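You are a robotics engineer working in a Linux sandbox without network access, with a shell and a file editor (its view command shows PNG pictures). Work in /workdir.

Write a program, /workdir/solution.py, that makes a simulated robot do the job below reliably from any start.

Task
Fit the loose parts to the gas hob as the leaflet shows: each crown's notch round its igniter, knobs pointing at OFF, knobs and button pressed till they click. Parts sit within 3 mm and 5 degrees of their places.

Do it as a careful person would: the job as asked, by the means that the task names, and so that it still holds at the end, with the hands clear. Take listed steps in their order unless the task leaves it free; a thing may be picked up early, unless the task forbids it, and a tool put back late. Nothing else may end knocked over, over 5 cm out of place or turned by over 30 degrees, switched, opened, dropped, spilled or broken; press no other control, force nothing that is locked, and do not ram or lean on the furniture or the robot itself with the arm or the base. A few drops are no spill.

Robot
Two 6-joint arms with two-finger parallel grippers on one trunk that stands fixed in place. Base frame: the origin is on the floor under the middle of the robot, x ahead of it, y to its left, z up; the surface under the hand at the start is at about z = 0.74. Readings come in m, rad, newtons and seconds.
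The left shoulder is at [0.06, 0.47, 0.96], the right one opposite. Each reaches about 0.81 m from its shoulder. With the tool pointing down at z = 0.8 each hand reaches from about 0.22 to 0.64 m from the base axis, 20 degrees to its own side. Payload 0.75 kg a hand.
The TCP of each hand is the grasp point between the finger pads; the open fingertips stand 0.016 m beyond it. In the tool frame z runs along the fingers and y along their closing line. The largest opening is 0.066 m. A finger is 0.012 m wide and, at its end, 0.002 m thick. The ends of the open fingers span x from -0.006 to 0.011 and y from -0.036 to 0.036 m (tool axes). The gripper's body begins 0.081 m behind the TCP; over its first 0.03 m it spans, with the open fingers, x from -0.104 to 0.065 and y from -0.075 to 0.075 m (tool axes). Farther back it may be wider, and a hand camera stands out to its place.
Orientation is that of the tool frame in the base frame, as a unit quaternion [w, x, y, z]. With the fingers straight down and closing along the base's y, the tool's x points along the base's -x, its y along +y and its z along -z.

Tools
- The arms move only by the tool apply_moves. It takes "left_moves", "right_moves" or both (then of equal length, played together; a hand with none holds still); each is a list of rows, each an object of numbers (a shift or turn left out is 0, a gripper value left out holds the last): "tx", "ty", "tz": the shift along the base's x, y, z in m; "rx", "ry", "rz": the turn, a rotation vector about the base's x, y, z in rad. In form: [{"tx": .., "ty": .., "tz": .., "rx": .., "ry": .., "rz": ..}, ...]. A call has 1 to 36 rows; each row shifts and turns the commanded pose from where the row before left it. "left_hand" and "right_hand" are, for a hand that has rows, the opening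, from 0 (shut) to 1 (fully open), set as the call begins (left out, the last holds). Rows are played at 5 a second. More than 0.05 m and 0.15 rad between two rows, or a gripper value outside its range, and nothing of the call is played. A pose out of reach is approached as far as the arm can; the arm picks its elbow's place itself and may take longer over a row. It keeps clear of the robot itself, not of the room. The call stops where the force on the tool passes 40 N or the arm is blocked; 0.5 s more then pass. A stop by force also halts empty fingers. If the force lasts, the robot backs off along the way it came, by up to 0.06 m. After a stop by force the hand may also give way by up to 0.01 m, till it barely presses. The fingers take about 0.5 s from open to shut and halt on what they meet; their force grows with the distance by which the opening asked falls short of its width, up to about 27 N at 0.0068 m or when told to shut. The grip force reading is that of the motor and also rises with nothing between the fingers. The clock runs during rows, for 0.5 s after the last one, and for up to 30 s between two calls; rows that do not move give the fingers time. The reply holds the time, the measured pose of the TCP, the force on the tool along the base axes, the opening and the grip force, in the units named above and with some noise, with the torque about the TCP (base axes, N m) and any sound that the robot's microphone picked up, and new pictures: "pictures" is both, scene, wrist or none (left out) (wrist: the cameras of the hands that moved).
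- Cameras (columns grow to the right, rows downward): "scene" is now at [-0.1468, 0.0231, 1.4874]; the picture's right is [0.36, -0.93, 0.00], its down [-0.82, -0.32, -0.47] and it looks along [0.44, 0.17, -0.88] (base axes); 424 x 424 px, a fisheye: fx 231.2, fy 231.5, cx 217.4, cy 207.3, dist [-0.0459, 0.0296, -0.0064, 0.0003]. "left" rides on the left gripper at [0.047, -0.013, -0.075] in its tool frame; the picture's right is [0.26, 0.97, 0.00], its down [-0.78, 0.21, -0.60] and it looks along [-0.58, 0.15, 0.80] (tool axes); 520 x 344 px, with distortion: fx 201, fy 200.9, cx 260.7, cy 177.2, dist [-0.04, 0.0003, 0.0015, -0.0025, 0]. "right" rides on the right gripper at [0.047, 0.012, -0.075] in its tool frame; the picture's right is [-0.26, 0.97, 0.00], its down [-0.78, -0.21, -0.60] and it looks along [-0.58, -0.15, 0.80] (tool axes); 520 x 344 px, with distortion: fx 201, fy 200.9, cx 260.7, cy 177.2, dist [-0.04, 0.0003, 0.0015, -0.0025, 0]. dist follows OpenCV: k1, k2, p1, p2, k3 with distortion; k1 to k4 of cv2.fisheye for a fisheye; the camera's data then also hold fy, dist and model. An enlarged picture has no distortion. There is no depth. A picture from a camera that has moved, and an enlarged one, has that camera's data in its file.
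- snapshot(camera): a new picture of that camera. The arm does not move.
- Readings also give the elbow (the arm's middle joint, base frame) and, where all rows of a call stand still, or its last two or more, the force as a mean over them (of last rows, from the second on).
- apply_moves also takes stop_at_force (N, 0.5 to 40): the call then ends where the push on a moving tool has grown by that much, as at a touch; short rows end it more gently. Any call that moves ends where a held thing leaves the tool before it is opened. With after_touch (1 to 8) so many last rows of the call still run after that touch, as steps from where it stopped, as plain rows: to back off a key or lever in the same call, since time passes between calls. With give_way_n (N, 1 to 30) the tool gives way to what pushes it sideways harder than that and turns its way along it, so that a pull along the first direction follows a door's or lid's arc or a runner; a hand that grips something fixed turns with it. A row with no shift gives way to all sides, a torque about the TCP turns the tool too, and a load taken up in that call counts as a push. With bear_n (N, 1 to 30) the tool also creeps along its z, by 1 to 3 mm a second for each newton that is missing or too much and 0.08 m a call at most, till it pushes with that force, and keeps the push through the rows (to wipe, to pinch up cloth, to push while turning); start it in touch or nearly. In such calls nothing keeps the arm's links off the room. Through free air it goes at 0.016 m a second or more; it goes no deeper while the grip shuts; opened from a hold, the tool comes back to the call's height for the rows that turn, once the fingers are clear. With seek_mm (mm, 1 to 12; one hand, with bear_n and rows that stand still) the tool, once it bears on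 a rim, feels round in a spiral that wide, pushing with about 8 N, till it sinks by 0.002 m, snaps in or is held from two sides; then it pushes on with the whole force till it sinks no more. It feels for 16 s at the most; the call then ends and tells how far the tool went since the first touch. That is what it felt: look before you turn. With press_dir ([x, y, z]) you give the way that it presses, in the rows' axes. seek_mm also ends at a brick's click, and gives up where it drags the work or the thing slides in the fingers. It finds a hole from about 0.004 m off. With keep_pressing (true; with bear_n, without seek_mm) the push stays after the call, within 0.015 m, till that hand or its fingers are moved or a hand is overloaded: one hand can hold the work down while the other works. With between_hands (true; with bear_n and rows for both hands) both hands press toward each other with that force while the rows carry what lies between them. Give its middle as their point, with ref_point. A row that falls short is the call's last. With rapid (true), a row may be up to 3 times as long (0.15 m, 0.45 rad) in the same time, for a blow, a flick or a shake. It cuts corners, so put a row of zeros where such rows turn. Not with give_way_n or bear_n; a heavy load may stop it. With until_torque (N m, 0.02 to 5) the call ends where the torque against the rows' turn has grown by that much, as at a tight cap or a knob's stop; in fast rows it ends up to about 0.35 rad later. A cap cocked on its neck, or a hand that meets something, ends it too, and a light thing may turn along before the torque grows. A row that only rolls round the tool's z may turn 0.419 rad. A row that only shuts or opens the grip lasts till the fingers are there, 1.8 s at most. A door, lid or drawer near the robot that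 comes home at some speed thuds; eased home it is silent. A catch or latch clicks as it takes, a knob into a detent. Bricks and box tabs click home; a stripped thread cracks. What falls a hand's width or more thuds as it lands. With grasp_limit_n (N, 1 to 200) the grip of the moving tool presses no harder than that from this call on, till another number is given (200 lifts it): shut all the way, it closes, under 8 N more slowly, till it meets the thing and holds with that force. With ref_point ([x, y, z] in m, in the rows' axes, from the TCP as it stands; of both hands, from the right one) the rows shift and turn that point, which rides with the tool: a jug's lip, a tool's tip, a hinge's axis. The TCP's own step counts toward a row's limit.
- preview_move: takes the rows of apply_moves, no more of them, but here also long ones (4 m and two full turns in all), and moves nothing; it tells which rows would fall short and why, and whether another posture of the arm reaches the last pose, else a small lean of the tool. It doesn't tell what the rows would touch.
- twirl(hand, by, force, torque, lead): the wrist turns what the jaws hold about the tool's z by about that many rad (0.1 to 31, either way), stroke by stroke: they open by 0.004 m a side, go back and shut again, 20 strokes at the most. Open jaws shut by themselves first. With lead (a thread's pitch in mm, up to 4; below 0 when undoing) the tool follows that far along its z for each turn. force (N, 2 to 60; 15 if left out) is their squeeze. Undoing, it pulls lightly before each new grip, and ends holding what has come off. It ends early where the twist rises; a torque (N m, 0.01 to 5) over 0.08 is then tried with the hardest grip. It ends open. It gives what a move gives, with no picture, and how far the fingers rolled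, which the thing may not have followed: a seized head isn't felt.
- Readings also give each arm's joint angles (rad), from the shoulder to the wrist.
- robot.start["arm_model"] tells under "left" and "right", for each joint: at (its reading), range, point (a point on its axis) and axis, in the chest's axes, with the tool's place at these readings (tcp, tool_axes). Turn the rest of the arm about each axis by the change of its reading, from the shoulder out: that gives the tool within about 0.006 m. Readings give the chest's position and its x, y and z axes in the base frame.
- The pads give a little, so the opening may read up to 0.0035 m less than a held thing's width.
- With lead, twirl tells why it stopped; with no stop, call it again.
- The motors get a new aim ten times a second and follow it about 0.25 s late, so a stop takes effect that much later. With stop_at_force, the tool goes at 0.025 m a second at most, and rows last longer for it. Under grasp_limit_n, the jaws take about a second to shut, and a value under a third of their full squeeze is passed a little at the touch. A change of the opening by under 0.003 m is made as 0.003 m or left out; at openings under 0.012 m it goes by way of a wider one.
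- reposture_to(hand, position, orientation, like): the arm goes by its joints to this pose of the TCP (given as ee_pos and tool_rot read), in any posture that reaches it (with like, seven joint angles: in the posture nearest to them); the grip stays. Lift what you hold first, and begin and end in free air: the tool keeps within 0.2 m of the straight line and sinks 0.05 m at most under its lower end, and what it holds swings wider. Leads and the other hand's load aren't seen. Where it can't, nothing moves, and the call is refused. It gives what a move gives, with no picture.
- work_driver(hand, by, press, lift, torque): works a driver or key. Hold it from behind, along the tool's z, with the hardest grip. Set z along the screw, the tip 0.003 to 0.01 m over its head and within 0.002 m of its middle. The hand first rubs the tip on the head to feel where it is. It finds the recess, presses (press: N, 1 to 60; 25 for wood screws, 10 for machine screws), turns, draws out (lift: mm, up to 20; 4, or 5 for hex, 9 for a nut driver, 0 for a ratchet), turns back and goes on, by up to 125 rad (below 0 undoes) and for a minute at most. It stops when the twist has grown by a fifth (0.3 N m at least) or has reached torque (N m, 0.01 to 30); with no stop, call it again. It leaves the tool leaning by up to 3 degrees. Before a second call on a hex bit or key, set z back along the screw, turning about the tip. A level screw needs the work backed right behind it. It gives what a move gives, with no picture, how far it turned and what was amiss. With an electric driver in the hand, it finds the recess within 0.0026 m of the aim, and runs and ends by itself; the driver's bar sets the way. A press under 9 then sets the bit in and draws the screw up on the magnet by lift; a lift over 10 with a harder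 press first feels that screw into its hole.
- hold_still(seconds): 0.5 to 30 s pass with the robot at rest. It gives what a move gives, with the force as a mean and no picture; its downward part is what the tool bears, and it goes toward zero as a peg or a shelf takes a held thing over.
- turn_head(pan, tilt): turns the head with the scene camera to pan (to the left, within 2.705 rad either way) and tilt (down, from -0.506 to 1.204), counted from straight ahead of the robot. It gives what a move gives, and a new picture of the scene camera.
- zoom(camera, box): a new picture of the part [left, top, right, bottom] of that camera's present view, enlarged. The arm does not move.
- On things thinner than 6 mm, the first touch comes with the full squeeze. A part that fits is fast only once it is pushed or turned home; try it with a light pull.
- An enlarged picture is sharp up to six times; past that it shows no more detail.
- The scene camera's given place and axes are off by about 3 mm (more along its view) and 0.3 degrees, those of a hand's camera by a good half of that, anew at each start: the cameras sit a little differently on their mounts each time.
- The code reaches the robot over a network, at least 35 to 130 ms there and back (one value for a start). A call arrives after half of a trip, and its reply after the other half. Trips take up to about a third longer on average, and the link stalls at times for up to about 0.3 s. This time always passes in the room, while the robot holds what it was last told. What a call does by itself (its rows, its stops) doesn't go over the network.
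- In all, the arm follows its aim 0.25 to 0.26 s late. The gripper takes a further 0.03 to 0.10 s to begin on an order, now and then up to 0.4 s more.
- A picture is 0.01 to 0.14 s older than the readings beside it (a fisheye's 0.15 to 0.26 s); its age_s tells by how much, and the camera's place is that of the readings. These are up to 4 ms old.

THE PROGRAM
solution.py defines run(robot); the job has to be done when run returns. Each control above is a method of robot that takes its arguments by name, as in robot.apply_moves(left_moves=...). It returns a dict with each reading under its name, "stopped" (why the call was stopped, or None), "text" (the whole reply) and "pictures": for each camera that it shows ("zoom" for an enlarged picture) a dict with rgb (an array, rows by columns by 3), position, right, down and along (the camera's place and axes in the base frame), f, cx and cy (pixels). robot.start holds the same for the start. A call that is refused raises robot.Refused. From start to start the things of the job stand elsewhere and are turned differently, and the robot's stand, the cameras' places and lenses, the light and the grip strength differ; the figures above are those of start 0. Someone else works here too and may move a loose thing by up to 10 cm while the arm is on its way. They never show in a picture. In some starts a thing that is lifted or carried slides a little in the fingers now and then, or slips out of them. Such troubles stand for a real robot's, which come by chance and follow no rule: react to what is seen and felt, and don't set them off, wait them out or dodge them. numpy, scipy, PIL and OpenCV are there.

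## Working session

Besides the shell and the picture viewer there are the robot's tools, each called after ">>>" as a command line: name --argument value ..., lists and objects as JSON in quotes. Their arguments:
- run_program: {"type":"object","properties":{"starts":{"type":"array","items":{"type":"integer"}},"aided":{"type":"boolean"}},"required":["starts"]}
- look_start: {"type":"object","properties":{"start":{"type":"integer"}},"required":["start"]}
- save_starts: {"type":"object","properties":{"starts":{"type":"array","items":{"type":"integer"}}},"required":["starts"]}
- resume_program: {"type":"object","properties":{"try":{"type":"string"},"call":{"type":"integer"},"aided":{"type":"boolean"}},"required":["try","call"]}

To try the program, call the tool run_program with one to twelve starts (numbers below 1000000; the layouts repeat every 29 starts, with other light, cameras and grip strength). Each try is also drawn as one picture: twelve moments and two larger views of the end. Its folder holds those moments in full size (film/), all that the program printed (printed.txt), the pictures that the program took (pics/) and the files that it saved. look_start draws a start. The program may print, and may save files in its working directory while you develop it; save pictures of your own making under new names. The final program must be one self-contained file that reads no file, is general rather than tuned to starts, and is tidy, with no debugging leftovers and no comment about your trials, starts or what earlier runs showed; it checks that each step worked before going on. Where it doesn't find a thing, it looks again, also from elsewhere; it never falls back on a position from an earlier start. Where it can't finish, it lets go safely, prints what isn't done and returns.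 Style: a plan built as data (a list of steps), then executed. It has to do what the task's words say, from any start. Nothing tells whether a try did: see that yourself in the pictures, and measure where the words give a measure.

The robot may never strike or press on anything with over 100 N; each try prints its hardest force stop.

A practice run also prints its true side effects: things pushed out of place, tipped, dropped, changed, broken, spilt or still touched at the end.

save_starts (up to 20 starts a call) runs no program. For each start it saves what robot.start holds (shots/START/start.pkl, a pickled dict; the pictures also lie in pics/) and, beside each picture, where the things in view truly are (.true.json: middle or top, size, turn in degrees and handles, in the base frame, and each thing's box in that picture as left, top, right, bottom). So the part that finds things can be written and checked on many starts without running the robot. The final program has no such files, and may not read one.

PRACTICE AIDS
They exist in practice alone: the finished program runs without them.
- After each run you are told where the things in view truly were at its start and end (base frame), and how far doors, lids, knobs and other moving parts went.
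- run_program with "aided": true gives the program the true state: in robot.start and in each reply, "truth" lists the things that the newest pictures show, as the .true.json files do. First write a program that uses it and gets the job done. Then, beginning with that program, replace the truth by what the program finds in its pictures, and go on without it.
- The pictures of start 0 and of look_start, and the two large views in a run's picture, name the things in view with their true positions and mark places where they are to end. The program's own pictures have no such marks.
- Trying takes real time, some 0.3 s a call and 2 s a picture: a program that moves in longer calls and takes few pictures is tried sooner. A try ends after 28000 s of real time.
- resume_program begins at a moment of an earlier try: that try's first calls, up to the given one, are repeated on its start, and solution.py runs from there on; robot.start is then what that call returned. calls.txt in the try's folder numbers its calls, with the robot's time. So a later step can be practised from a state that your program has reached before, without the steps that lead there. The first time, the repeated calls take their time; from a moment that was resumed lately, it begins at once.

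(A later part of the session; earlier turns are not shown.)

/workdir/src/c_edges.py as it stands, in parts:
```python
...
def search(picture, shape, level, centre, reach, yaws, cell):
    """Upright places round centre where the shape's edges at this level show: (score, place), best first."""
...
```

```bash
cd /workdir && for s in 2 4 6 7 11 13; do echo "== $s"; grep -E "TROUBLE|STOPPED" runs/016_start$s/log.txt | cut -c1-120 | sed 's/  */ /g' | uniq -f1 | head -14; done; grep -h FOOT runs/016_start*/log.txt | tr '\n' ' '; echo; grep -h SEEK runs/016_start*/log.txt | cut -c1-260 | head -8;  grep -h -A1 SEEK runs/016_start*/log.txt | grep -c EASE
```

```text
== 2
 99 TROUBLE the medium crown lies otherwise than planned for
 247 TROUBLE the medium cap isn't where it was
 517 STOPPED apply_moves stopped in row 3 (left hand): it sank and bears again, or is held from two sides; the comman
== 4
 53 TROUBLE the small crown lies otherwise than planned for
 62 TROUBLE the small crown isn't where it was
 129 STOPPED apply_moves stopped in row 3 (left hand): it sank and bears again, or is held from two sides; the comman
 172 TROUBLE the medium crown isn't where it was
 179 TROUBLE the medium crown lies otherwise than planned for
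 184 TROUBLE the medium crown isn't where it was
 306 TROUBLE the medium cap isn't where it was
 385 STOPPED apply_moves stopped in row 3 (left hand): it sank and bears again, or is held from two sides; the comman
 539 STOPPED apply_moves stopped in row 5 (right hand): the force on the tool passed its limit at 40 N (the readings 
 572 STOPPED apply_moves stopped in row 3 (right hand): it sank and bears again, or is held from two sides; the comma
== 6
 71 TROUBLE the medium crown isn't where it was
 85 TROUBLE the medium crown doesn't lie in the hand as it should
 96 TROUBLE the medium crown isn't where it was
 168 STOPPED apply_moves stopped in row 3 (left hand): it sank and bears again, or is held from two sides; the comman
 198 STOPPED apply_moves stopped in row 2 (left hand): the force on the tool passed its limit at 40 N (the readings 
 209 STOPPED apply_moves stopped in row 4 (left hand): the force on the tool passed its limit at 40 N (the readings
 228 TROUBLE the medium cap isn't where it was
 354 STOPPED apply_moves stopped in row 3 (left hand): it sank and bears again, or is held from two sides; the comman
 595 STOPPED apply_moves stopped in row 4 (left hand): the force on the tool passed its limit at 42 N (the readings a
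== 7
 29 TROUBLE the small crown lies otherwise than planned for
 74 TROUBLE the medium crown lies otherwise than planned for
 97 STOPPED apply_moves stopped in row 3 (left hand): it sank and bears again, or is held from two sides; the comman
 143 STOPPED apply_moves stopped in row 14 (left hand): the held thing left the tool; the commanded pose is now the m
 143 TROUBLE the left arm was stopped: stopped in row 14 (left hand): the held thing left the tool; the commanded pos
 157 TROUBLE the medium crown isn't where it was
 166 TROUBLE the small cap isn't where it was
 502 STOPPED apply_moves stopped in row 3 (right hand): it sank and bears again, or is held from two sides; the comma
 634 STOPPED apply_moves stopped in row 3 (left hand): it sank and bears again, or is held from two sides; the comman
 679 STOPPED apply_moves stopped in row 4 (right hand): the force on the tool passed its limit at 46 N (the readings 
== 11
 408 STOPPED apply_moves stopped in row 4 (left hand): the force on the tool passed its limit at 40 N (the readings a
 408 TROUBLE the left arm was stopped: stopped in row 4 (left hand): the force on the tool passed its limit at 40 N (
 428 STOPPED apply_moves stopped in row 5 (left hand): the force on the tool passed its limit at 40 N (the readings a
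 428 TROUBLE the left arm was stopped: stopped in row 5 (left hand): the force on the tool passed its limit at 40 N (
 435 TROUBLE the pan support isn't where it was
 452 STOPPED apply_moves stopped in row 9 (left hand): the force on the tool passed its limit at 40 N (the readings a
 452 TROUBLE the left arm was stopped: stopped in row 9 (left hand): the force on the tool passed its limit at 40 N (
 459 TROUBLE the pan support isn't where it was
 595 TROUBLE the knob isn't where it was
 632 TROUBLE the spark button isn't where it was
== 13
 278 TROUBLE the medium cap isn't where it was
 478 TROUBLE the knob isn't where it was
 520 STOPPED apply_moves stopped in row 5 (right hand): the force on the tool passed its limit at 40 N (the readings 
 354   FOOT 354  393   FOOT 393  288   FOOT 288  394   FOOT 394  398   FOOT 398 
 345    SEEK [0.3 0.7 1.9] [-10.   2.   9.] clock: 453.4 | left_ee_pos: [0.3775, 0.4361, 0.8385] | left_tool_rot: [-0.012, 0.368, 0.93, 0.008] | left_ft_force: [-9.7, 2.0, 9.2] | left_mean force: [0.13, 0.69, 9.57] | left_ft_torque: [-0.15, -0.18, -0.08] | lef
 388    SEEK [2.3 -0.9 1.5] [ 6. -0. 10.] clock: 524.1 | left_ee_pos: [0.509, 0.5248, 0.8369] | left_tool_rot: [0.074, -0.389, 0.918, 0.031] | left_ft_force: [6.1, -0.2, 10.0] | left_mean force: [-3.54, -0.83, 9.04] | left_ft_torque: [0.15, 0.26, 0.28] | left_
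 384    SEEK [1.5 0.6 0.1] [-1. -1.  9.] clock: 521.2 | left_ee_pos: [0.4268, 0.3381, 0.8404] | left_tool_rot: [-0.002, 0.352, 0.936, -0.023] | left_ft_force: [-1.3, -1.4, 9.4] | left_mean force: [-2.16, -0.84, 8.93] | left_ft_torque: [0.19, 0.4, 0.13] | left_
 425    SEEK [-1.8 1.2 2.3] [-6. -4.  9.] clock: 584.6 | left_ee_pos: [0.5567, 0.4663, 0.8394] | left_tool_rot: [0.031, 0.358, 0.933, -0.018] | left_ft_force: [-5.7, -4.1, 8.8] | left_mean force: [-1.31, -0.52, 8.6] | left_ft_torque: [0.02, -0.12, 0.1] | left_
 467    SEEK [-1.6 2.0 4.5] [-7. -2.  8.] clock: 649.8 | left_ee_pos: [0.558, 0.1906, 0.843] | left_tool_rot: [0.081, 0.357, 0.928, -0.064] | left_ft_force: [-6.9, -1.8, 8.3] | left_mean force: [1.93, -2.49, 8.25] | left_ft_torque: [-0.08, -0.04, 0.1] | left_g
 279    SEEK [-0.1 0.5 1.0] [-8.  2.  9.] clock: 382.5 | left_ee_pos: [0.3749, 0.4375, 0.8394] | left_tool_rot: [-0.012, 0.371, 0.928, 0.004] | left_ft_force: [-8.2, 2.2, 8.7] | left_mean force: [0.76, 0.23, 9.51] | left_ft_torque: [-0.16, -0.06, 0.12] | left_
 319    SEEK [1.2 0.1 1.8] [ 8. -1. 11.] clock: 448.7 | left_ee_pos: [0.5093, 0.5263, 0.8391] | left_tool_rot: [0.071, -0.389, 0.918, 0.03] | left_ft_force: [7.7, -1.3, 10.8] | left_mean force: [-4.62, -2.35, 9.21] | left_ft_torque: [-0.07, 0.37, 0.07] | left_
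 517    SEEK [-0.2 -0.1 -0.4] [-3.  2.  4.] clock: 699.5 | left_ee_pos: [0.3028, 0.316, 0.8109] | left_tool_rot: [0.011, 0.481, 0.877, -0.006] | left_ft_force: [-2.7, 1.6, 3.8] | left_mean force: [-1.12, 0.96, 11.03] | left_ft_torque: [-0.25, -0.18, 0.06] | le
26
```

```bash
cd /workdir && cat > dev/ins.py <<'EOF'
import re,sys,glob
pat=sys.argv[2]
for f in sorted(glob.glob(f'runs/{sys.argv[1]}_start*/log.txt')):
    L=open(f).read().split('\n'); step=None; out=[]; leg=''
    for l in L:
        t=l.split()
        if len(t)<2: continue
        if t[1]=='STEP': step=' '.join(t[2:])
        if t[1]=='LEG': leg=t[2][0]+re.search(r'tilt (\S+)',l).group(1); out=[]
        if t[1]=='settle': out=[]
        g=re.search(r'\[(\S+) (\S+) (\S+)\]',l); F=re.findall(r'(-?\d+)\.\]',l)
        if t[1]=='steer': out.append('%s,%s,%s|%s'%(*g.groups(),F[-1]))
        if t[1] in('SEEK','EASE'): out.append('%s %s,%s,%s'%(t[1],*g.groups()))
        if t[1]=='push': out.append('P%s:%s|%s'%(t[2],g.group(3),F[0]))
        if t[1]=='TEXT' and 'heard' in l: out.append('SNAP' if 'snap' in l else l[l.index('heard'):][:30])
        if t[1]=='STOPPED': out.append('STOP')
        if t[1]=='INSERTED': last=' '.join(out[-int(sys.argv[3]):])
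        if t[1]=='CHECK' and re.search(pat,step): print(f.split('start')[1].split('/')[0],step,leg,last,'=>',l[l.index('['):])
EOF
python3 dev/ins.py 016 'knob|button' 7 | cut -c1-230
```

```text
11 right knob l8 1.0,-0.1,3.1|11 1.1,-0.2,3.9|14 P8:7.0|3 P14:4.1|7 P20:0.4|10 SNAP P26:-1.5|18 => [0.2 -0.1 -1.1 -0.2 -0.5 -2.2]
11 middle knob l-0 0.5,-0.2,0.2|4 0.5,-0.4,0.2|5 0.3,-0.1,1.7|11 P8:0.1|14 P14:0.0|18 SNAP P20:-1.2|26 => [0.1 -0.1 -0.8 0.1 -0.5 0.4]
11 left knob l-0 0.1,0.5,0.2|4 -0.0,0.4,-0.1|4 0.2,0.4,2.0|13 P8:0.3|14 P14:0.2|19 SNAP P20:-0.8|23 => [0.3 0.0 -1.0 -0.0 -0.5 0.4]
11 spark button l-20 0.7,-0.7,2.3|4 -0.4,0.2,1.5|3 -0.2,0.5,1.2|5 -0.3,0.5,2.1|4 -0.2,0.4,3.2|8 SNAP P8:-0.1|14 => [-0.2 -0.2 0.4 -0.9 -0.2 165.0]
13 right knob r24 0.4,0.2,2.9|3 0.5,0.0,2.8|4 P8:2.5|10 P14:1.4|13 P20:-0.8|13 STOP P26:-0.7|-1 => [-0.5 -0.7 2.1 0.1 -0.1 -0.0]
13 middle knob l-0 0.0,-0.5,1.8|4 -0.3,-0.6,1.9|3 -0.0,-0.9,3.4|6 P8:1.6|11 P14:1.4|16 SNAP P20:0.2|18 => [0.2 0.3 0.3 -0.2 -0.3 -1.6]
13 left knob l-0 -0.6,-1.6,0.2|4 0.1,-0.4,-1.2|4 0.5,-0.8,-0.3|5 0.6,-0.9,2.9|14 P8:0.8|15 SNAP P14:-1.1|16 => [0.4 0.1 -0.1 -0.1 -0.3 -0.7]
13 spark button l-0 -0.0,-0.1,0.3|5 0.1,-0.3,0.4|4 0.2,-0.2,2.6|8 0.4,-0.5,3.9|9 P8:1.7|15 SNAP P14:0.6|18 => [0.8 0.7 0.5 0.1 -0.1 60.0]
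2 right knob l-20 -0.4,0.7,1.7|4 -0.5,0.7,1.6|5 -0.3,0.3,1.2|4 -0.3,0.8,1.7|4 P8:0.4|14 SNAP P14:-0.7|20 => [0.1 0.3 -0.6 0.5 -0.5 -1.5]
2 middle knob l-0 -0.1,1.1,1.3|4 -0.1,1.2,1.2|4 -0.1,0.9,3.5|13 P8:1.5|12 P14:1.2|19 SNAP P20:0.1|18 => [0.2 0.2 -0.9 -0.2 -0.5 0.6]
2 left knob l-0 EASE -0.2,-0.0,-0.4 P8:-0.4|18 P14:-0.5|23 P20:-0.5|26 P26:-1.1|29 P32:-1.5|29 P38:-3.1|33 => [0.4 0.3 -1.1 -0.3 -0.5 0.6]
2 spark button l-0 -0.0,0.1,-0.1|3 -0.3,-0.2,0.5|4 -0.1,0.1,1.3|4 -0.2,0.2,0.8|6 P8:0.2|14 SNAP P14:-0.9|16 => [0.3 0.5 -0.6 0.0 0.1 30.0]
4 right knob r-0 1.0,-0.8,1.0|3 1.3,-0.4,2.7|7 1.1,-0.6,3.7|8 P8:1.0|13 P14:-0.8|15 SNAP P20:-1.9|21 => [-0.2 -0.0 0.6 0.1 -0.2 4.9]
4 middle knob r8 1.3,-0.3,1.0|4 P8:0.3|13 P14:0.4|16 P20:-0.5|18 P26:-6.1|27 STOP P32:-6.2|0 => [-0.4 0.2 0.8 0.5 -0.1 0.2]
4 left knob r16 0.6,1.6,3.5|3 STOP SEEK 2.7,1.9,2.0 EASE 2.8,2.0,2.1 P8:-2.3|12 SNAP P14:-3.0|21 => [0.5 1.2 -0.5 0.1 -0.8 0.3]
4 spark button r8 1.5,1.4,2.2|3 1.0,1.8,2.5|4 0.7,0.1,1.1|2 1.1,0.1,3.8|7 P8:1.2|6 SNAP P14:0.0|15 => [-0.4 0.4 0.1 -0.2 0.6 30.0]
6 right knob l-0 -0.6,0.4,0.6|4 -0.5,0.7,0.0|4 -0.4,0.4,0.3|4 -0.1,0.2,2.4|12 P8:0.7|12 SNAP P14:-0.5|11 => [0.1 0.3 -0.2 0.1 -0.4 0.1]
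6 middle knob l-0 -0.4,0.4,-0.1|4 -0.3,0.8,0.3|5 -0.3,1.0,0.4|5 -0.1,0.8,-0.1|4 0.0,0.5,2.1|13 SNAP P8:0.1|10 => [0.2 -0.1 -0.3 -0.1 -0.5 -0.4]
6 left knob l-30 1.2,-0.7,1.6|6 0.6,-0.0,0.5|4 0.4,0.3,0.4|3 0.5,0.0,1.7|5 0.6,0.1,2.6|12 SNAP P8:-0.5|19 => [0.4 0.3 -0.8 0.6 -0.1 0.6]
6 spark button l-0 P8:0.2|16 P14:0.0|25 P20:-0.5|29 P26:-1.6|31 P32:-3.9|33 STOP P38:-3.6|2 => [-0.0 0.0 -0.5 -0.2 0.2 -120.0]
7 right knob r16 0.4,0.1,4.0|9 STOP SEEK 1.6,-0.8,0.8 EASE 1.6,-0.7,0.9 P8:0.4|18 SNAP P14:-0.6|20 => [-0.5 -1.1 1.1 0.0 -0.0 5.6]
7 middle knob l8 0.3,-0.2,1.5|4 0.2,-0.1,2.1|4 0.1,-0.6,0.9|4 0.2,-0.6,2.7|6 P8:0.5|10 SNAP P14:-0.7|14 => [-0.1 0.3 -0.6 -0.2 -0.3 -0.1]
7 left knob l8 0.5,-0.2,2.7|4 0.5,-0.0,3.7|9 STOP SEEK 0.3,-0.1,1.3 EASE 0.3,-0.1,1.4 SNAP P8:0.0|17 => [0.6 0.2 -0.4 -0.4 -0.2 -0.7]
7 spark button r24 P14:0.2|25 P20:-1.6|30 P26:-2.0|31 P32:-1.7|34 STOP heard: pop P38:-1.8|4 => [-0.3 -0.2 1.0 0.2 0.4 75.0]
```

```bash
cd /workdir && f(){ grep -E "^ *($2) " runs/016_start$1/log.txt | cut -c1-95 | sed 's/  */ /g'; echo; }; f 13 '50[7-9]|51[0-9]|52[0-6]'; f 4 '53[1-9]|54[0-5]'; f 7 '67[0-9]|68[0-2]' | grep -v steer;  f 6 '58[5-9]|59[0-3]' | grep -E "TEXT|push"; f 2 '51[5-9]' | grep TEXT; f 4 '50[0-9]'
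```

```text
 507 steer [0.7 0.8 0.5] dz 0.0 F [2. 3. 1.]
 508 steer [-0.1 -1.0 -1.5] dz 0.0 F [ -5. -12. 0.]
 509 steer [-0.2 -0.5 1.0] dz -4.0 F [ -8. -15. 3.]
 510 steer [0.4 0.4 3.1] dz -4.0 F [-3. -8. 4.]
 511 steer [0.4 0.0 1.5] dz -4.0 F [ -5. -10. 3.]
 512 steer [0.6 0.1 1.6] dz -4.0 F [-3. -9. 4.]
 513 steer [0.9 0.6 3.2] dz -4.0 F [-1. -2. 4.]
 514 steer [0.6 0.5 2.8] dz -4.0 F [1. 2. 5.]
 515 steer [0.4 0.2 2.9] dz -4.0 F [-1. -3. 3.]
 516 steer [0.5 0.0 2.8] dz -4.0 F [-4. -9. 4.]
 517 push 8 [0.5 -0.4 2.5] [ 8. 17. 10.] ['left_mean force', 'right_mean force', 'head pan, 
 518 push 14 [-0.5 -2.7 1.4] [ 1. 2. 13.] ['left_mean force', 'right_mean force', 'head pan
 519 push 20 [-1.1 -4.4 -0.8] [14. 30. 13.] ['left_mean force', 'right_mean force', 'head pa
 520 STOPPED apply_moves stopped in row 5 (right hand): the force on the tool passed its lim
 520 push 26 [-1.2 -4.0 -0.7] [-4. -8. -1.] ['head pan, tilt', 'stops so far']
 520 INSERTED None [-1.2 -4.0 -0.7]
 521 line [0.0 0.0 0.0 0.0 0.0 0.0] F [-3. -5. -2.] n 1
 522 grip 48.0 -> 48.5 [-0.1 -0.1 0.0 0.0 0.0 0.0]
 523 line [0.6 -0.5 -6.7 -0.6 0.0 0.1] F [ 1. 2. -6.] n 1
 524 cross right [0.344 0.086 0.869] miss [2.0 3.7 5.3 0.8 -0.3 -0.1]
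 526 fit 526 knob m0.65 n80 [-0.6 -0.5 2.5 0.1 -0.1 0.0] 
 526 fit 525 hob m0.68 n116 [-0.4 0.4 0.6 0.1 0.0 0.1] 
 526 CHECK right knob True [-0.5 -0.7 2.1 0.1 -0.1 -0.0]
 526 END right knob True 970s
 526 STEP middle knob
 526 LEG right knob from [-183.4 -505.2 -43.0 0.0 0.0 -79.4] to [-180.4 -295.3 -43.0 0.0 0.0 

 531 steer [0.5 -0.7 0.8] dz -4.0 F [2. 4. 4.]
 532 steer [1.3 -0.4 0.4] dz -4.0 F [-2. -4. 3.]
 533 steer [1.0 -0.3 0.6] dz -4.0 F [-3. -6. 2.]
 534 steer [1.3 -0.3 1.0] dz -4.0 F [2. 1. 4.]
 535 push 8 [1.4 -0.4 0.3] [ 4. 4. 13.] ['left_mean force', 'right_mean force', 'head pan, 
 536 push 14 [1.2 -0.4 0.4] [ 8. 12. 16.] ['left_mean force', 'right_mean force', 'head pan,
 537 push 20 [1.4 -0.8 -0.5] [ 4. 7. 18.] ['left_mean force', 'right_mean force', 'head pan
 538 push 26 [-0.9 -4.6 -6.1] [12. 17. 27.] ['left_mean force', 'right_mean force', 'head pa
 539 STOPPED apply_moves stopped in row 5 (right hand): the force on the tool passed its lim
 539 push 32 [-1.2 -4.3 -6.2] [2. 3. 0.] ['head pan, tilt', 'stops so far']
 539 INSERTED None [-1.2 -4.3 -6.2]
 540 line [0.0 0.0 0.0 0.0 0.0 0.0] F [ 0. 2. -0.] n 1
 541 grip 48.0 -> 48.2 [0.4 -0.2 0.1 0.0 0.0 -0.2]
 542 line [-0.2 -0.6 -4.6 -0.4 0.1 -0.1] F [ 1. 1. -7.] n 1
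 543 cross right [0.346 0.001 0.867] miss [0.5 1.3 0.8 -0.0 -0.0 0.2]
 545 fit 545 knob m0.60 n73 [-0.5 0.3 1.2 0.6 0.0 0.1] 
 545 fit 544 hob m0.66 n119 [0.2 -0.1 0.4 0.1 0.1 -0.1] 
 545 CHECK middle knob True [-0.4 0.2 0.8 0.5 -0.1 0.2]
 545 END middle knob True 842s
 545 STEP left knob
 545 LEG right knob from [-133.4 -476.0 -43.0 0.0 0.0 -82.1] to [-138.0 -85.0 4.0 0.0 0.0 0.0

 673 TEXT heard: snap
 674 push 8 [0.7 -1.3 0.7] [-11. -14. 22.] ['left_mean force', 'right_mean force', 'head pa
 675 push 14 [0.7 -1.6 0.2] [-8. -8. 25.] ['left_mean force', 'right_mean force', 'head pan,
 676 push 20 [0.8 -2.7 -1.6] [-2. -0. 30.] ['left_mean force', 'right_mean force', 'head pan
 677 push 26 [0.7 -3.0 -2.0] [-10. -10. 31.] ['left_mean force', 'right_mean force', 'head 
 678 push 32 [0.6 -3.2 -1.7] [-8. -7. 34.] ['left_mean force', 'right_mean force', 'head pan
 679 STOPPED apply_moves stopped in row 4 (right hand): the force on the tool passed its lim
 679 TEXT heard: pop
 679 push 38 [0.5 -2.7 -1.8] [5. 6. 4.] ['head pan, tilt', 'heard', 'stops so far']
 679 INSERTED None [0.5 -2.7 -1.8]
 680 line [0.1 0.0 0.0 0.1 -0.1 0.0] F [ 9. 12. 1.] n 1
 681 TEXT heard: snap
 681 grip 30.0 -> 29.9 [0.5 -1.2 0.5 -0.4 0.0 -0.1]
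 682 line [2.4 2.2 -4.2 -0.2 0.1 -0.2] F [ 2. 2. -6.] n 1

 588 TEXT heard: snap
 590 push 8 [0.2 0.3 0.2] [-5. 4. 16.] ['left_mean force', 'right_mean force', 'head pan, t
 591 push 14 [0.2 0.3 0.0] [ 2. -2. 25.] ['left_mean force', 'right_mean force', 'head pan, 
 592 push 20 [-0.0 0.7 -0.5] [ 2. -4. 29.] ['left_mean force', 'right_mean force', 'head pan
 593 push 26 [0.3 0.5 -1.6] [ 2. -3. 31.] ['left_mean force', 'right_mean force', 'head pan,
 517 TEXT heard: snap
 501 fit 501 knob m0.80 n97 [-0.3 0.2 0.9 0.2 -0.2 4.9] 
 501 fit 500 hob m0.63 n117 [-0.0 0.2 0.4 0.1 0.1 -0.0] 
 501 CHECK right knob True [-0.2 -0.0 0.6 0.1 -0.2 4.9]
 501 END right knob True 750s
 501 STEP middle knob
 501 LEG right knob from [-124.9 -341.5 -43.0 0.0 0.0 -35.8] to [-138.0 -140.0 4.0 0.0 0.0 0.
 502 cross right [ 0.359 -0.194 0.825] miss [1.6 2.2 11.5 -0.2 -1.0 -0.0]
 503 fit 503 knob m0.88 n108 [-1.5 -0.3 -1.8 0.1 -0.3 0.4] mark 1.00 ok
 506 settle True [0.4 -1.1 -0.8 -0.1 0.3 -0.5] F [-0. -1. -6.] n 3
 507 fit 507 knob m0.87 n105 [0.1 -0.0 -0.5 0.1 -0.2 -0.6] mark 1.00 ok
 508 settle True [-0.2 2.0 2.0 0.2 -0.1 0.8] F [1. 1. 4.] n 1
 509 steer [-0.4 0.6 0.2] dz -6.9 F [1. 1. 4.]
```

```bash
cd /workdir; ls; ls src dev; wc -l src/*.py
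```

```text
dev
pics
runs
shots
solution.py
src
start0
tools
view
dev:
base0.py
bundle.py
e1.py
e2.py
e3.py
e4.py
e5.py
e6.py
e7.py
e8.py
errdata.pkl
hobfit.pkl
hook.py
ins.py
kin0.py
lib.py
mk.sh
rec.py
t1.py
t10.py
t11.py
t12.py
t13.py
t14.py
t15.py
t16.py
t17.py
t2.py
t3.py
t4.py
t5.py
t6.py
t7.py
t8.py
t9.py
v0.py
vf.py
x1.py

src:
a_head.py
b_picture.py
c_edges.py
d_gripper.py
e_arm.py
f_hob.py
g_parts.py
h_arm.py
i_room.py
j_job.py
  113 src/a_head.py
   74 src/b_picture.py
  233 src/c_edges.py
   60 src/d_gripper.py
   54 src/e_arm.py
   67 src/f_hob.py
  206 src/g_parts.py
  251 src/h_arm.py
  181 src/i_room.py
  361 src/j_job.py
 1600 total
```

```bash
cd /workdir; cat src/a_head.py src/b_picture.py src/c_edges.py
```

```text
"""Fits the loose parts of a gas hob in the order of its leaflet.

Every part and the hob itself are known as edge models. The head camera finds
them roughly; the hand cameras fit the models closely, which also tells how
far each hand truly lies from its readings. The job is a list of steps (see
PLAN); each step is done, checked in a picture and repeated if need be.
"""
import itertools
from dataclasses import dataclass, field
from functools import cached_property

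import cv2
import numpy as np
from scipy import ndimage
from scipy.spatial.transform import Rotation

MM = 0.001
DEG = np.pi / 180
UP = np.array([0.0, 0.0, 1.0])


# ------------------------------------------------------------------ poses

def turn(vector):
    return Rotation.from_rotvec(vector).as_matrix()


def turn_of(matrix):
    return Rotation.from_matrix(matrix).as_rotvec()


def about_x(angle):
    return turn([angle, 0, 0])


def about_y(angle):
    return turn([0, angle, 0])


def about_z(angle):
    return turn([0, 0, angle])


def mm(*values):
    return np.array(values, float) * MM


def pose(position=(0, 0, 0), rotation=np.eye(3)):
    matrix = np.eye(4)
    matrix[:3, :3] = rotation
    matrix[:3, 3] = position
    return matrix


def inverse(a):
    return pose(-a[:3, :3].T @ a[:3, 3], a[:3, :3].T)


def carry(a, points):
    """The points, given in the frame a, in the frame that a is given in."""
    return np.asarray(points) @ a[:3, :3].T + a[:3, 3]


def shifted(a, shift):
    return pose(a[:3, 3] + shift, a[:3, :3])


def turned(a, angle):
    """The pose a, turned about its own z."""
    return a @ pose(rotation=about_z(angle))


def nudged(a, twist):
    """The pose a, shifted and turned about its own origin in the outer axes."""
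    return pose(a[:3, 3] + twist[:3], turn(twist[3:]) @ a[:3, :3])


def gap(a, b):
    """The twist with which nudged() takes a to b."""
    return np.r_[b[:3, 3] - a[:3, 3], turn_of(b[:3, :3] @ a[:3, :3].T)]


def wrap(angle, period=2 * np.pi):
    return (angle + period / 2) % period - period / 2


def heading(a):
    return np.arctan2(a[1, 0] - a[0, 1], a[0, 0] + a[1, 1])


def upright(a, height):
    return pose([*a[:2, 3], height], about_z(heading(a)))


def lean(a):
    return np.arccos(np.clip(a[2, 2], -1, 1))


def norm(vector):
    return np.linalg.norm(vector, axis=-1)


def unit(vector):
    return vector / (norm(vector)[..., None] + 1e-12)


def spread(shift, tilt, yaw=None, rise=None):
    """A covariance of twists from the sizes of its parts."""
    sizes = [shift, shift, shift if rise is None else rise,
             tilt, tilt, tilt if yaw is None else yaw]
    return np.diag(np.square(sizes))


# --------------------------------------------------------------- pictures

class Picture:
    """A picture with its lens and the place of its camera as reported."""

    def __init__(self, data):
        self.rgb = np.asarray(data["rgb"])
        self.size = np.array(self.rgb.shape[1::-1])
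        self.focal = np.array([data["f"], data.get("fy", data["f"])])
        self.centre = np.array([data["cx"], data["cy"]])
        self.lens = data.get("model")
        self.dist = np.asarray(data.get("dist", ()), float)
        u, _, v = np.linalg.svd(np.c_[data["right"], data["down"], data["along"]])
        self.camera = pose(data["position"], u @ v)
        self.hidden = np.zeros(self.rgb.shape[:2], bool)
        self._blurred = {}

    def pixels(self, points):
        """Where points, given in the camera's frame, show."""
        flat = points[..., :2] / np.maximum(points[..., 2:], 1e-3)
        r2 = np.sum(flat ** 2, axis=-1, keepdims=True)
        if self.lens == "fisheye":
            radius = np.sqrt(r2) + 1e-12
            angle = np.arctan(radius)
            flat = flat * angle / radius * np.polyval([*self.dist[::-1], 1], angle ** 2)
        elif self.lens:
            k1, k2, p1, p2, k3 = self.dist
            r2 = np.minimum(r2, 4.0)
            flat = (flat * np.polyval([k3, k2, k1, 1], r2) + r2 * [p2, p1]
                    + 2 * flat * (flat @ [p2, p1])[..., None])
        return self.centre + self.focal * flat

    def rays(self, pixels):
        """The directions, in the camera's frame, that show at these pixels."""
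        pixels = np.asarray(pixels, float)
        rays = np.ones(pixels.shape[:-1] + (3,))
        rays[..., :2] = (pixels - self.centre) / self.focal
        for _ in range(25 if self.lens else 0):
            rays[..., :2] += (pixels - self.pixels(rays)) / self.focal
        return unit(rays)

    def shows(self, pixels, margin=2):
        inside = np.all((pixels >= margin) & (pixels <= self.size - 1 - margin), axis=-1)
        column, row = np.moveaxis(np.clip(np.rint(pixels), 0, self.size - 1).astype(int), -1, 0)
        return inside & ~self.hidden[row, column]

    def locate(self, points):
        """Where points of the room show."""
        return self.pixels(carry(inverse(self.camera), points))

    def cover(self, blocks, place):
        """Marks as hidden the convex blocks that stand at this place in the camera's frame."""
        mask = np.zeros(self.hidden.shape, np.uint8)
        for block in blocks:
            pixels = np.clip(self.pixels(carry(place, block)), -5000, 5000)
            cv2.fillConvexPoly(mask, cv2.convexHull(np.int32(np.rint(pixels))), 1)
        width = 2 * int(1.5 + self.focal[0] / 200) + 1
        self.hidden = self.hidden | (cv2.dilate(mask, np.ones((width, width), np.uint8)) > 0)

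    def blurred(self, sigma):
        """Log brightness and two colour differences, smoothed."""
        if sigma not in self._blurred:
            light = np.log(cv2.GaussianBlur(self.rgb.astype(np.float32), (0, 0), sigma) + 25)
            mix = np.float32([[0.3, 0.5, 0.2], [0.7, 0, -0.7], [0.4, -0.8, 0.4]])
            self._blurred[sigma] = light @ mix.T
        return self._blurred[sigma]

    def sample(self, pixels, sigma=0.8):
        """blurred() at a two-dimensional array of pixels."""
        where = np.float32(pixels)
        return cv2.remap(self.blurred(sigma), where[..., 0], where[..., 1],
                         cv2.INTER_LINEAR, borderMode=cv2.BORDER_REPLICATE)


# ------------------------------------------------------------ edge models

DARK, LIGHT, ANY = 1, -1, 0


def drum(radius, bottom, top):
    """The corners of a block that holds an upright cylinder."""
    angles = np.arange(16) * np.pi / 8
    return np.array([[radius * np.cos(a), radius * np.sin(a), z] for z in (bottom, top) for a in angles]) * MM


def box(x, y, z, count=2):
    return np.array(list(itertools.product(*(np.linspace(*span, count) for span in (x, y, z))))) * MM


class Shape:
    """Edges that can be seen, and the solids that can hide them.

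    Each edge point has a tangent and an outward direction; its shade tells
    whether the inner side is the darker one, the lighter one, or either.
    """

    def __init__(self):
        self.rows = np.zeros((0, 14))
        self.solids = []

    def _add(self, points, tangents, outward, shade, weight, facing):
        count = len(points)
        columns = [points, tangents, outward, facing, [shade], [weight]]
        block = np.hstack([np.broadcast_to(c, (count, np.shape(c)[-1])) for c in columns])
        self.rows = np.vstack([self.rows, block])

    def circle(self, centre, radius, shade=ANY, weight=1.0, slope=None, arc=(0, 2 * np.pi), step=3 * MM):
        """A level circle. With slope (outward, upward) it is an edge only where
        a surface that faces that way is turned from the camera."""
        count = max(16, int((arc[1] - arc[0]) * radius / step))
        angles = arc[0] + (np.arange(count) + 0.5) * (arc[1] - arc[0]) / count
        outward = np.c_[np.cos(angles), np.sin(angles), 0 * angles]
        facing = np.zeros(3) if slope is None else -(slope[0] * outward + slope[1] * UP)
        self._add(centre + radius * outward, np.cross(UP, outward), outward, shade, weight, facing)

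    def line(self, start, end, outward, shade=ANY, weight=1.0, facing=(0, 0, 0), step=3 * MM):
        start, end = np.asarray(start, float), np.asarray(end, float)
        count = max(3, int(norm(end - start) / step))
        along = (np.arange(count)[:, None] + 0.5) / count
        self._add(start + along * (end - start), unit(end - start), outward, shade, weight, facing)

    def ring(self, centre, height, outer, inner=0.0, outer_top=None):
        """A solid of revolution that stands on centre."""
        self.solids.append(np.r_[centre, height, outer, outer if outer_top is None else outer_top, inner])

    def include(self, other, place, edges=True):
        """Adds another shape that stands upright at this place."""
        if edges:
            rows = other.rows.copy()
            rows[:, :3] = carry(place, rows[:, :3])
            for k in (3, 6, 9):
                rows[:, k:k + 3] = rows[:, k:k + 3] @ place[:3, :3].T
            self.rows = np.vstack([self.rows, rows])
        self.solids += [np.r_[carry(place, s[:3]), s[3:]] for s in other.solids]

    def hides(self, points, eye, margin=-0.3 * MM):
        """Which points lie behind a solid, seen from the eye."""
        hidden = np.zeros(len(points), bool)
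        rays = eye - points
        rise = np.where(np.abs(rays[:, 2]) < 1e-6, 1e-6, rays[:, 2])
        for x, y, z, height, outer, outer_top, inner in self.solids:
            level = np.linspace(-margin, height + margin, 7)[:, None]
            share = (z + level - points[:, 2]) / rise
            radius = norm(points[:, :2] + share[..., None] * rays[:, :2] - [x, y])
            limit = outer + (outer_top - outer) * level / height + margin
            inside = (radius < limit) & (radius > (inner - margin if inner else -1))
            hidden |= np.any(inside & (share > 0) & (share < 1), axis=0)
        return hidden

    def seen_from(self, eye):
        rows = self.rows
        rows = rows[np.sum(rows[:, 9:12] * (eye - rows[:, :3]), axis=1) >= 0]
        return rows[~self.hides(rows[:, :3], eye)]


@dataclass
class Fit:
    """A shape's pose in a camera's frame, and how well the picture bears it out."""
    place: np.ndarray
    covariance: np.ndarray
    matched: float
    count: float


def project_edges(picture, rows, place):
    """Pixels and outward picture normals of the edge points."""
    points = carry(place, rows[:, :3])
    pixels = picture.pixels(points)
    tangents = picture.pixels(points + 1e-4 * rows[:, 3:6] @ place[:3, :3].T) - pixels
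    outward = picture.pixels(points + 1e-4 * rows[:, 6:9] @ place[:3, :3].T) - pixels
    normals = unit(np.c_[tangents[:, 1], -tangents[:, 0]])
    normals *= np.where(np.sum(normals * outward, axis=1) < 0, -1, 1)[:, None]
    return points, pixels, normals


def visible_edges(picture, shape, place):
    rows = shape.seen_from(inverse(place)[:3, 3])
    points = carry(place, rows[:, :3])
    return rows[(points[:, 2] > 0.02) & picture.shows(picture.pixels(points))]


def contrast(change, shade):
    """How much a change of colour across an edge looks like that edge."""
    whole = norm(change)
    return np.where(shade == ANY, whole, np.where(change[..., 0] * shade > 0, whole, 0))


def find_edges(picture, pixels, normals, shade, reach):
    """The offset along each normal of the best edge within reach, and its strength."""
    sigma = 0.8 if reach < 5 else 1.3
    step = 0.5 if reach < 5 else 1.0
    offsets = np.arange(-np.ceil(reach / step) - 2, np.ceil(reach / step) + 3) * step
    tangents = np.c_[-normals[:, 1], normals[:, 0]]
    across = pixels[:, None] + offsets[:, None] * normals[:, None]
    profile = sum(picture.sample(across + k * tangents[:, None], sigma) for k in (-1.5, 0, 1.5)) / 3
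    strength = contrast((profile[:, 2:] - profile[:, :-2]) * sigma / step, shade[:, None])
    left, middle, right = strength[:, :-2], strength[:, 1:-1], strength[:, 2:]
    offsets = offsets[2:-2]
    peaks = (middle >= left) & (middle > right) & picture.shows(across[:, 2:-2], 1)
    merit = np.where(peaks, np.sqrt(middle) * np.exp(-0.5 * (offsets / reach) ** 2), 0)
    best = np.arange(len(pixels)), np.argmax(merit, axis=1)
    bend = np.minimum(left[best] - 2 * middle[best] + right[best], -1e-9)
    fine = np.clip(0.5 * (left[best] - right[best]) / bend, -0.5, 0.5)
    return offsets[best[1]] + fine * step, np.where(merit[best] > 0, middle[best], 0)


def edge_equations(picture, shape, place, reach):
    """Per edge point: how a twist of the place moves it, its miss, and its weight."""
    rows = visible_edges(picture, shape, place)
    if len(rows) == 0:
        return np.zeros((0, 6)), np.zeros(0), np.zeros(0), np.zeros(0)
    points, pixels, normals = project_edges(picture, rows, place)
    miss, strength = find_edges(picture, pixels, normals, rows[:, 12], reach)
    slope = np.stack([np.sum((picture.pixels(points + 1e-5 * axis) - pixels) * normals, axis=1) / 1e-5
                      for axis in np.eye(3)], axis=1)
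    jacobian = np.c_[slope, np.cross(points - place[:3, 3], slope)]
    return jacobian, miss, np.clip((strength - 0.015) / 0.05, 0, 1) * rows[:, 13], rows[:, 13]


def refine(pictures, shape, place, expected, covariance, reaches):
    """Pulls the shape onto the edges of pictures that one camera took from one place."""
    stiffness = np.linalg.inv(covariance)
    for reach in reaches:
        parts = [edge_equations(picture, shape, place, reach) for picture in pictures]
        jacobian, miss, weight, worth = (np.concatenate(p) for p in zip(*parts))
        offset, twist = gap(expected, place), np.zeros(6)
        for scale in (reach / 2, reach / 3, reach / 4):
            trust = weight / (1 + ((miss - jacobian @ twist) / scale) ** 2) ** 2 / (3 * scale) ** 2
            information = stiffness + jacobian.T @ (trust[:, None] * jacobian)
            twist = np.linalg.solve(information, jacobian.T @ (trust * miss) - stiffness @ offset)
        place = nudged(place, twist)
    count = np.sum(weight * np.exp(-0.5 * ((miss - jacobian @ twist) / 0.8) ** 2))
    return Fit(place, np.linalg.inv(information), count / max(worth.sum(), 1e-9), count)


def promising_places(picture, shape, expected, covariance, keep, tries=1500):
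    """The best of many places drawn round the expected one, judged on blurred edges."""
    rows = visible_edges(picture, shape, expected)
    if len(rows) < 8:
        return []
    rows = rows[np.linspace(0, len(rows) - 1, min(len(rows), 200)).astype(int)]
    points, _, normals = project_edges(picture, rows, expected)
    arms = points - expected[:3, 3]
    draws = np.random.default_rng(0).standard_normal((tries, 6)) * 1.2
    twists = draws @ np.linalg.cholesky(covariance).T
    turns = Rotation.from_rotvec(twists[:, 3:]).as_matrix()
    pixels = picture.pixels(arms @ turns.transpose(0, 2, 1) + expected[:3, 3] + twists[:, None, :3])
    width = float(np.clip(np.rint(np.median(np.std(pixels, axis=0)) / 6), 1, 4))
    change = (picture.sample(pixels + width * normals, width)
              - picture.sample(pixels - width * normals, width))
    merit = np.tanh(contrast(change, rows[:, 12]) / 0.2) * picture.shows(pixels) @ rows[:, 13]
    chosen = []
    for k in np.argsort(-merit)[:100]:
        if all(np.mean(norm(pixels[k] - pixels[j])) > 3 * width for j in chosen):
            chosen.append(k)
    return [nudged(expected, twists[k]) for k in chosen[:keep]]


def merit_of(fit, expected, covariance):
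    offset = gap(expected, fit.place)
    return fit.count - 0.5 * offset @ np.linalg.solve(covariance, offset)


def fit_shape(pictures, shape, expected, covariance, keep=4, start=None):
    """The best fit near the expected place; the search is made in the first picture."""
    def best(starts, reaches):
        fits = [refine(pictures[:1], shape, s, expected, covariance, reaches) for s in starts]
        return max(fits, key=lambda fit: merit_of(fit, expected, covariance)).place

    starts = [expected if start is None else start]
    starts += promising_places(pictures[0], shape, expected, covariance, keep) if keep else []
    place = best(starts, (10, 7, 5, 3, 2))
    # A chamfer has two edges side by side, so the right ones may lie a little nearer or farther.
    place = best([shifted(place, place[:3, 3] * share) for share in (0, -0.04, -0.02, 0.02, 0.04)], (3, 2, 2))
    return refine(pictures, shape, place, expected, covariance, (4, 3, 2, 2, 1.5, 1.5))


def search(picture, shape, level, centre, reach, yaws, cell):
    """Upright places round centre where the shape's edges at this level show: (score, place), best first."""
    rows = shape.rows[np.abs(shape.rows[:, 2] - level) < 5 * MM]
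    extent = int(norm(rows[:, :2]).max() / cell) + 2
    steps = np.arange(-int(reach / cell) - extent, int(reach / cell) + extent + 1) * cell
    plane = centre + np.stack(np.broadcast_arrays(steps[:, None], steps, level), axis=-1)
    pixels = picture.locate(plane)
    footprint = np.median(norm(np.diff(pixels, axis=0)))
    view = picture.sample(pixels, max(0.8, round(0.5 * footprint)))
    along_x, along_y = np.gradient(cv2.GaussianBlur(view, (0, 0), 0.7), axis=(0, 1))
    slope = (along_x + 1j * along_y) ** 2
    direction = slope.sum(axis=2) / (np.abs(slope).sum(axis=2) + 0.025 ** 2)
    direction *= picture.shows(pixels) & ((plane - picture.camera[:3, 3]) @ picture.camera[:3, 2] > 0.02)
    scores = []
    for yaw in yaws:
        spots = (rows[:, 0] + 1j * rows[:, 1]) * np.exp(1j * yaw) / cell + extent * (1 + 1j)
        normals = (rows[:, 4] - 1j * rows[:, 3]) * np.exp(1j * yaw)
        kernel = np.zeros((2 * extent + 1,) * 2, complex)
        np.add.at(kernel, (np.rint(spots.real).astype(int), np.rint(spots.imag).astype(int)),
                  rows[:, 13] * normals ** 2 / rows[:, 13].sum())
        score = sum(cv2.filter2D(np.float32(part(direction)), -1, np.float32(part(kernel)))
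                    for part in (np.real, np.imag))
        scores.append(score[extent:-extent, extent:-extent])
    best, which = np.max(scores, axis=0), np.argmax(scores, axis=0)
    peaks = np.argwhere((best == ndimage.maximum_filter(best, 9)) & (best > 0.1))
    found = [(best[i, j], pose(centre + [steps[i + extent], steps[j + extent], 0], about_z(yaws[which[i, j]])))
             for i, j in peaks]
    return sorted(found, key=lambda item: -item[0])
```

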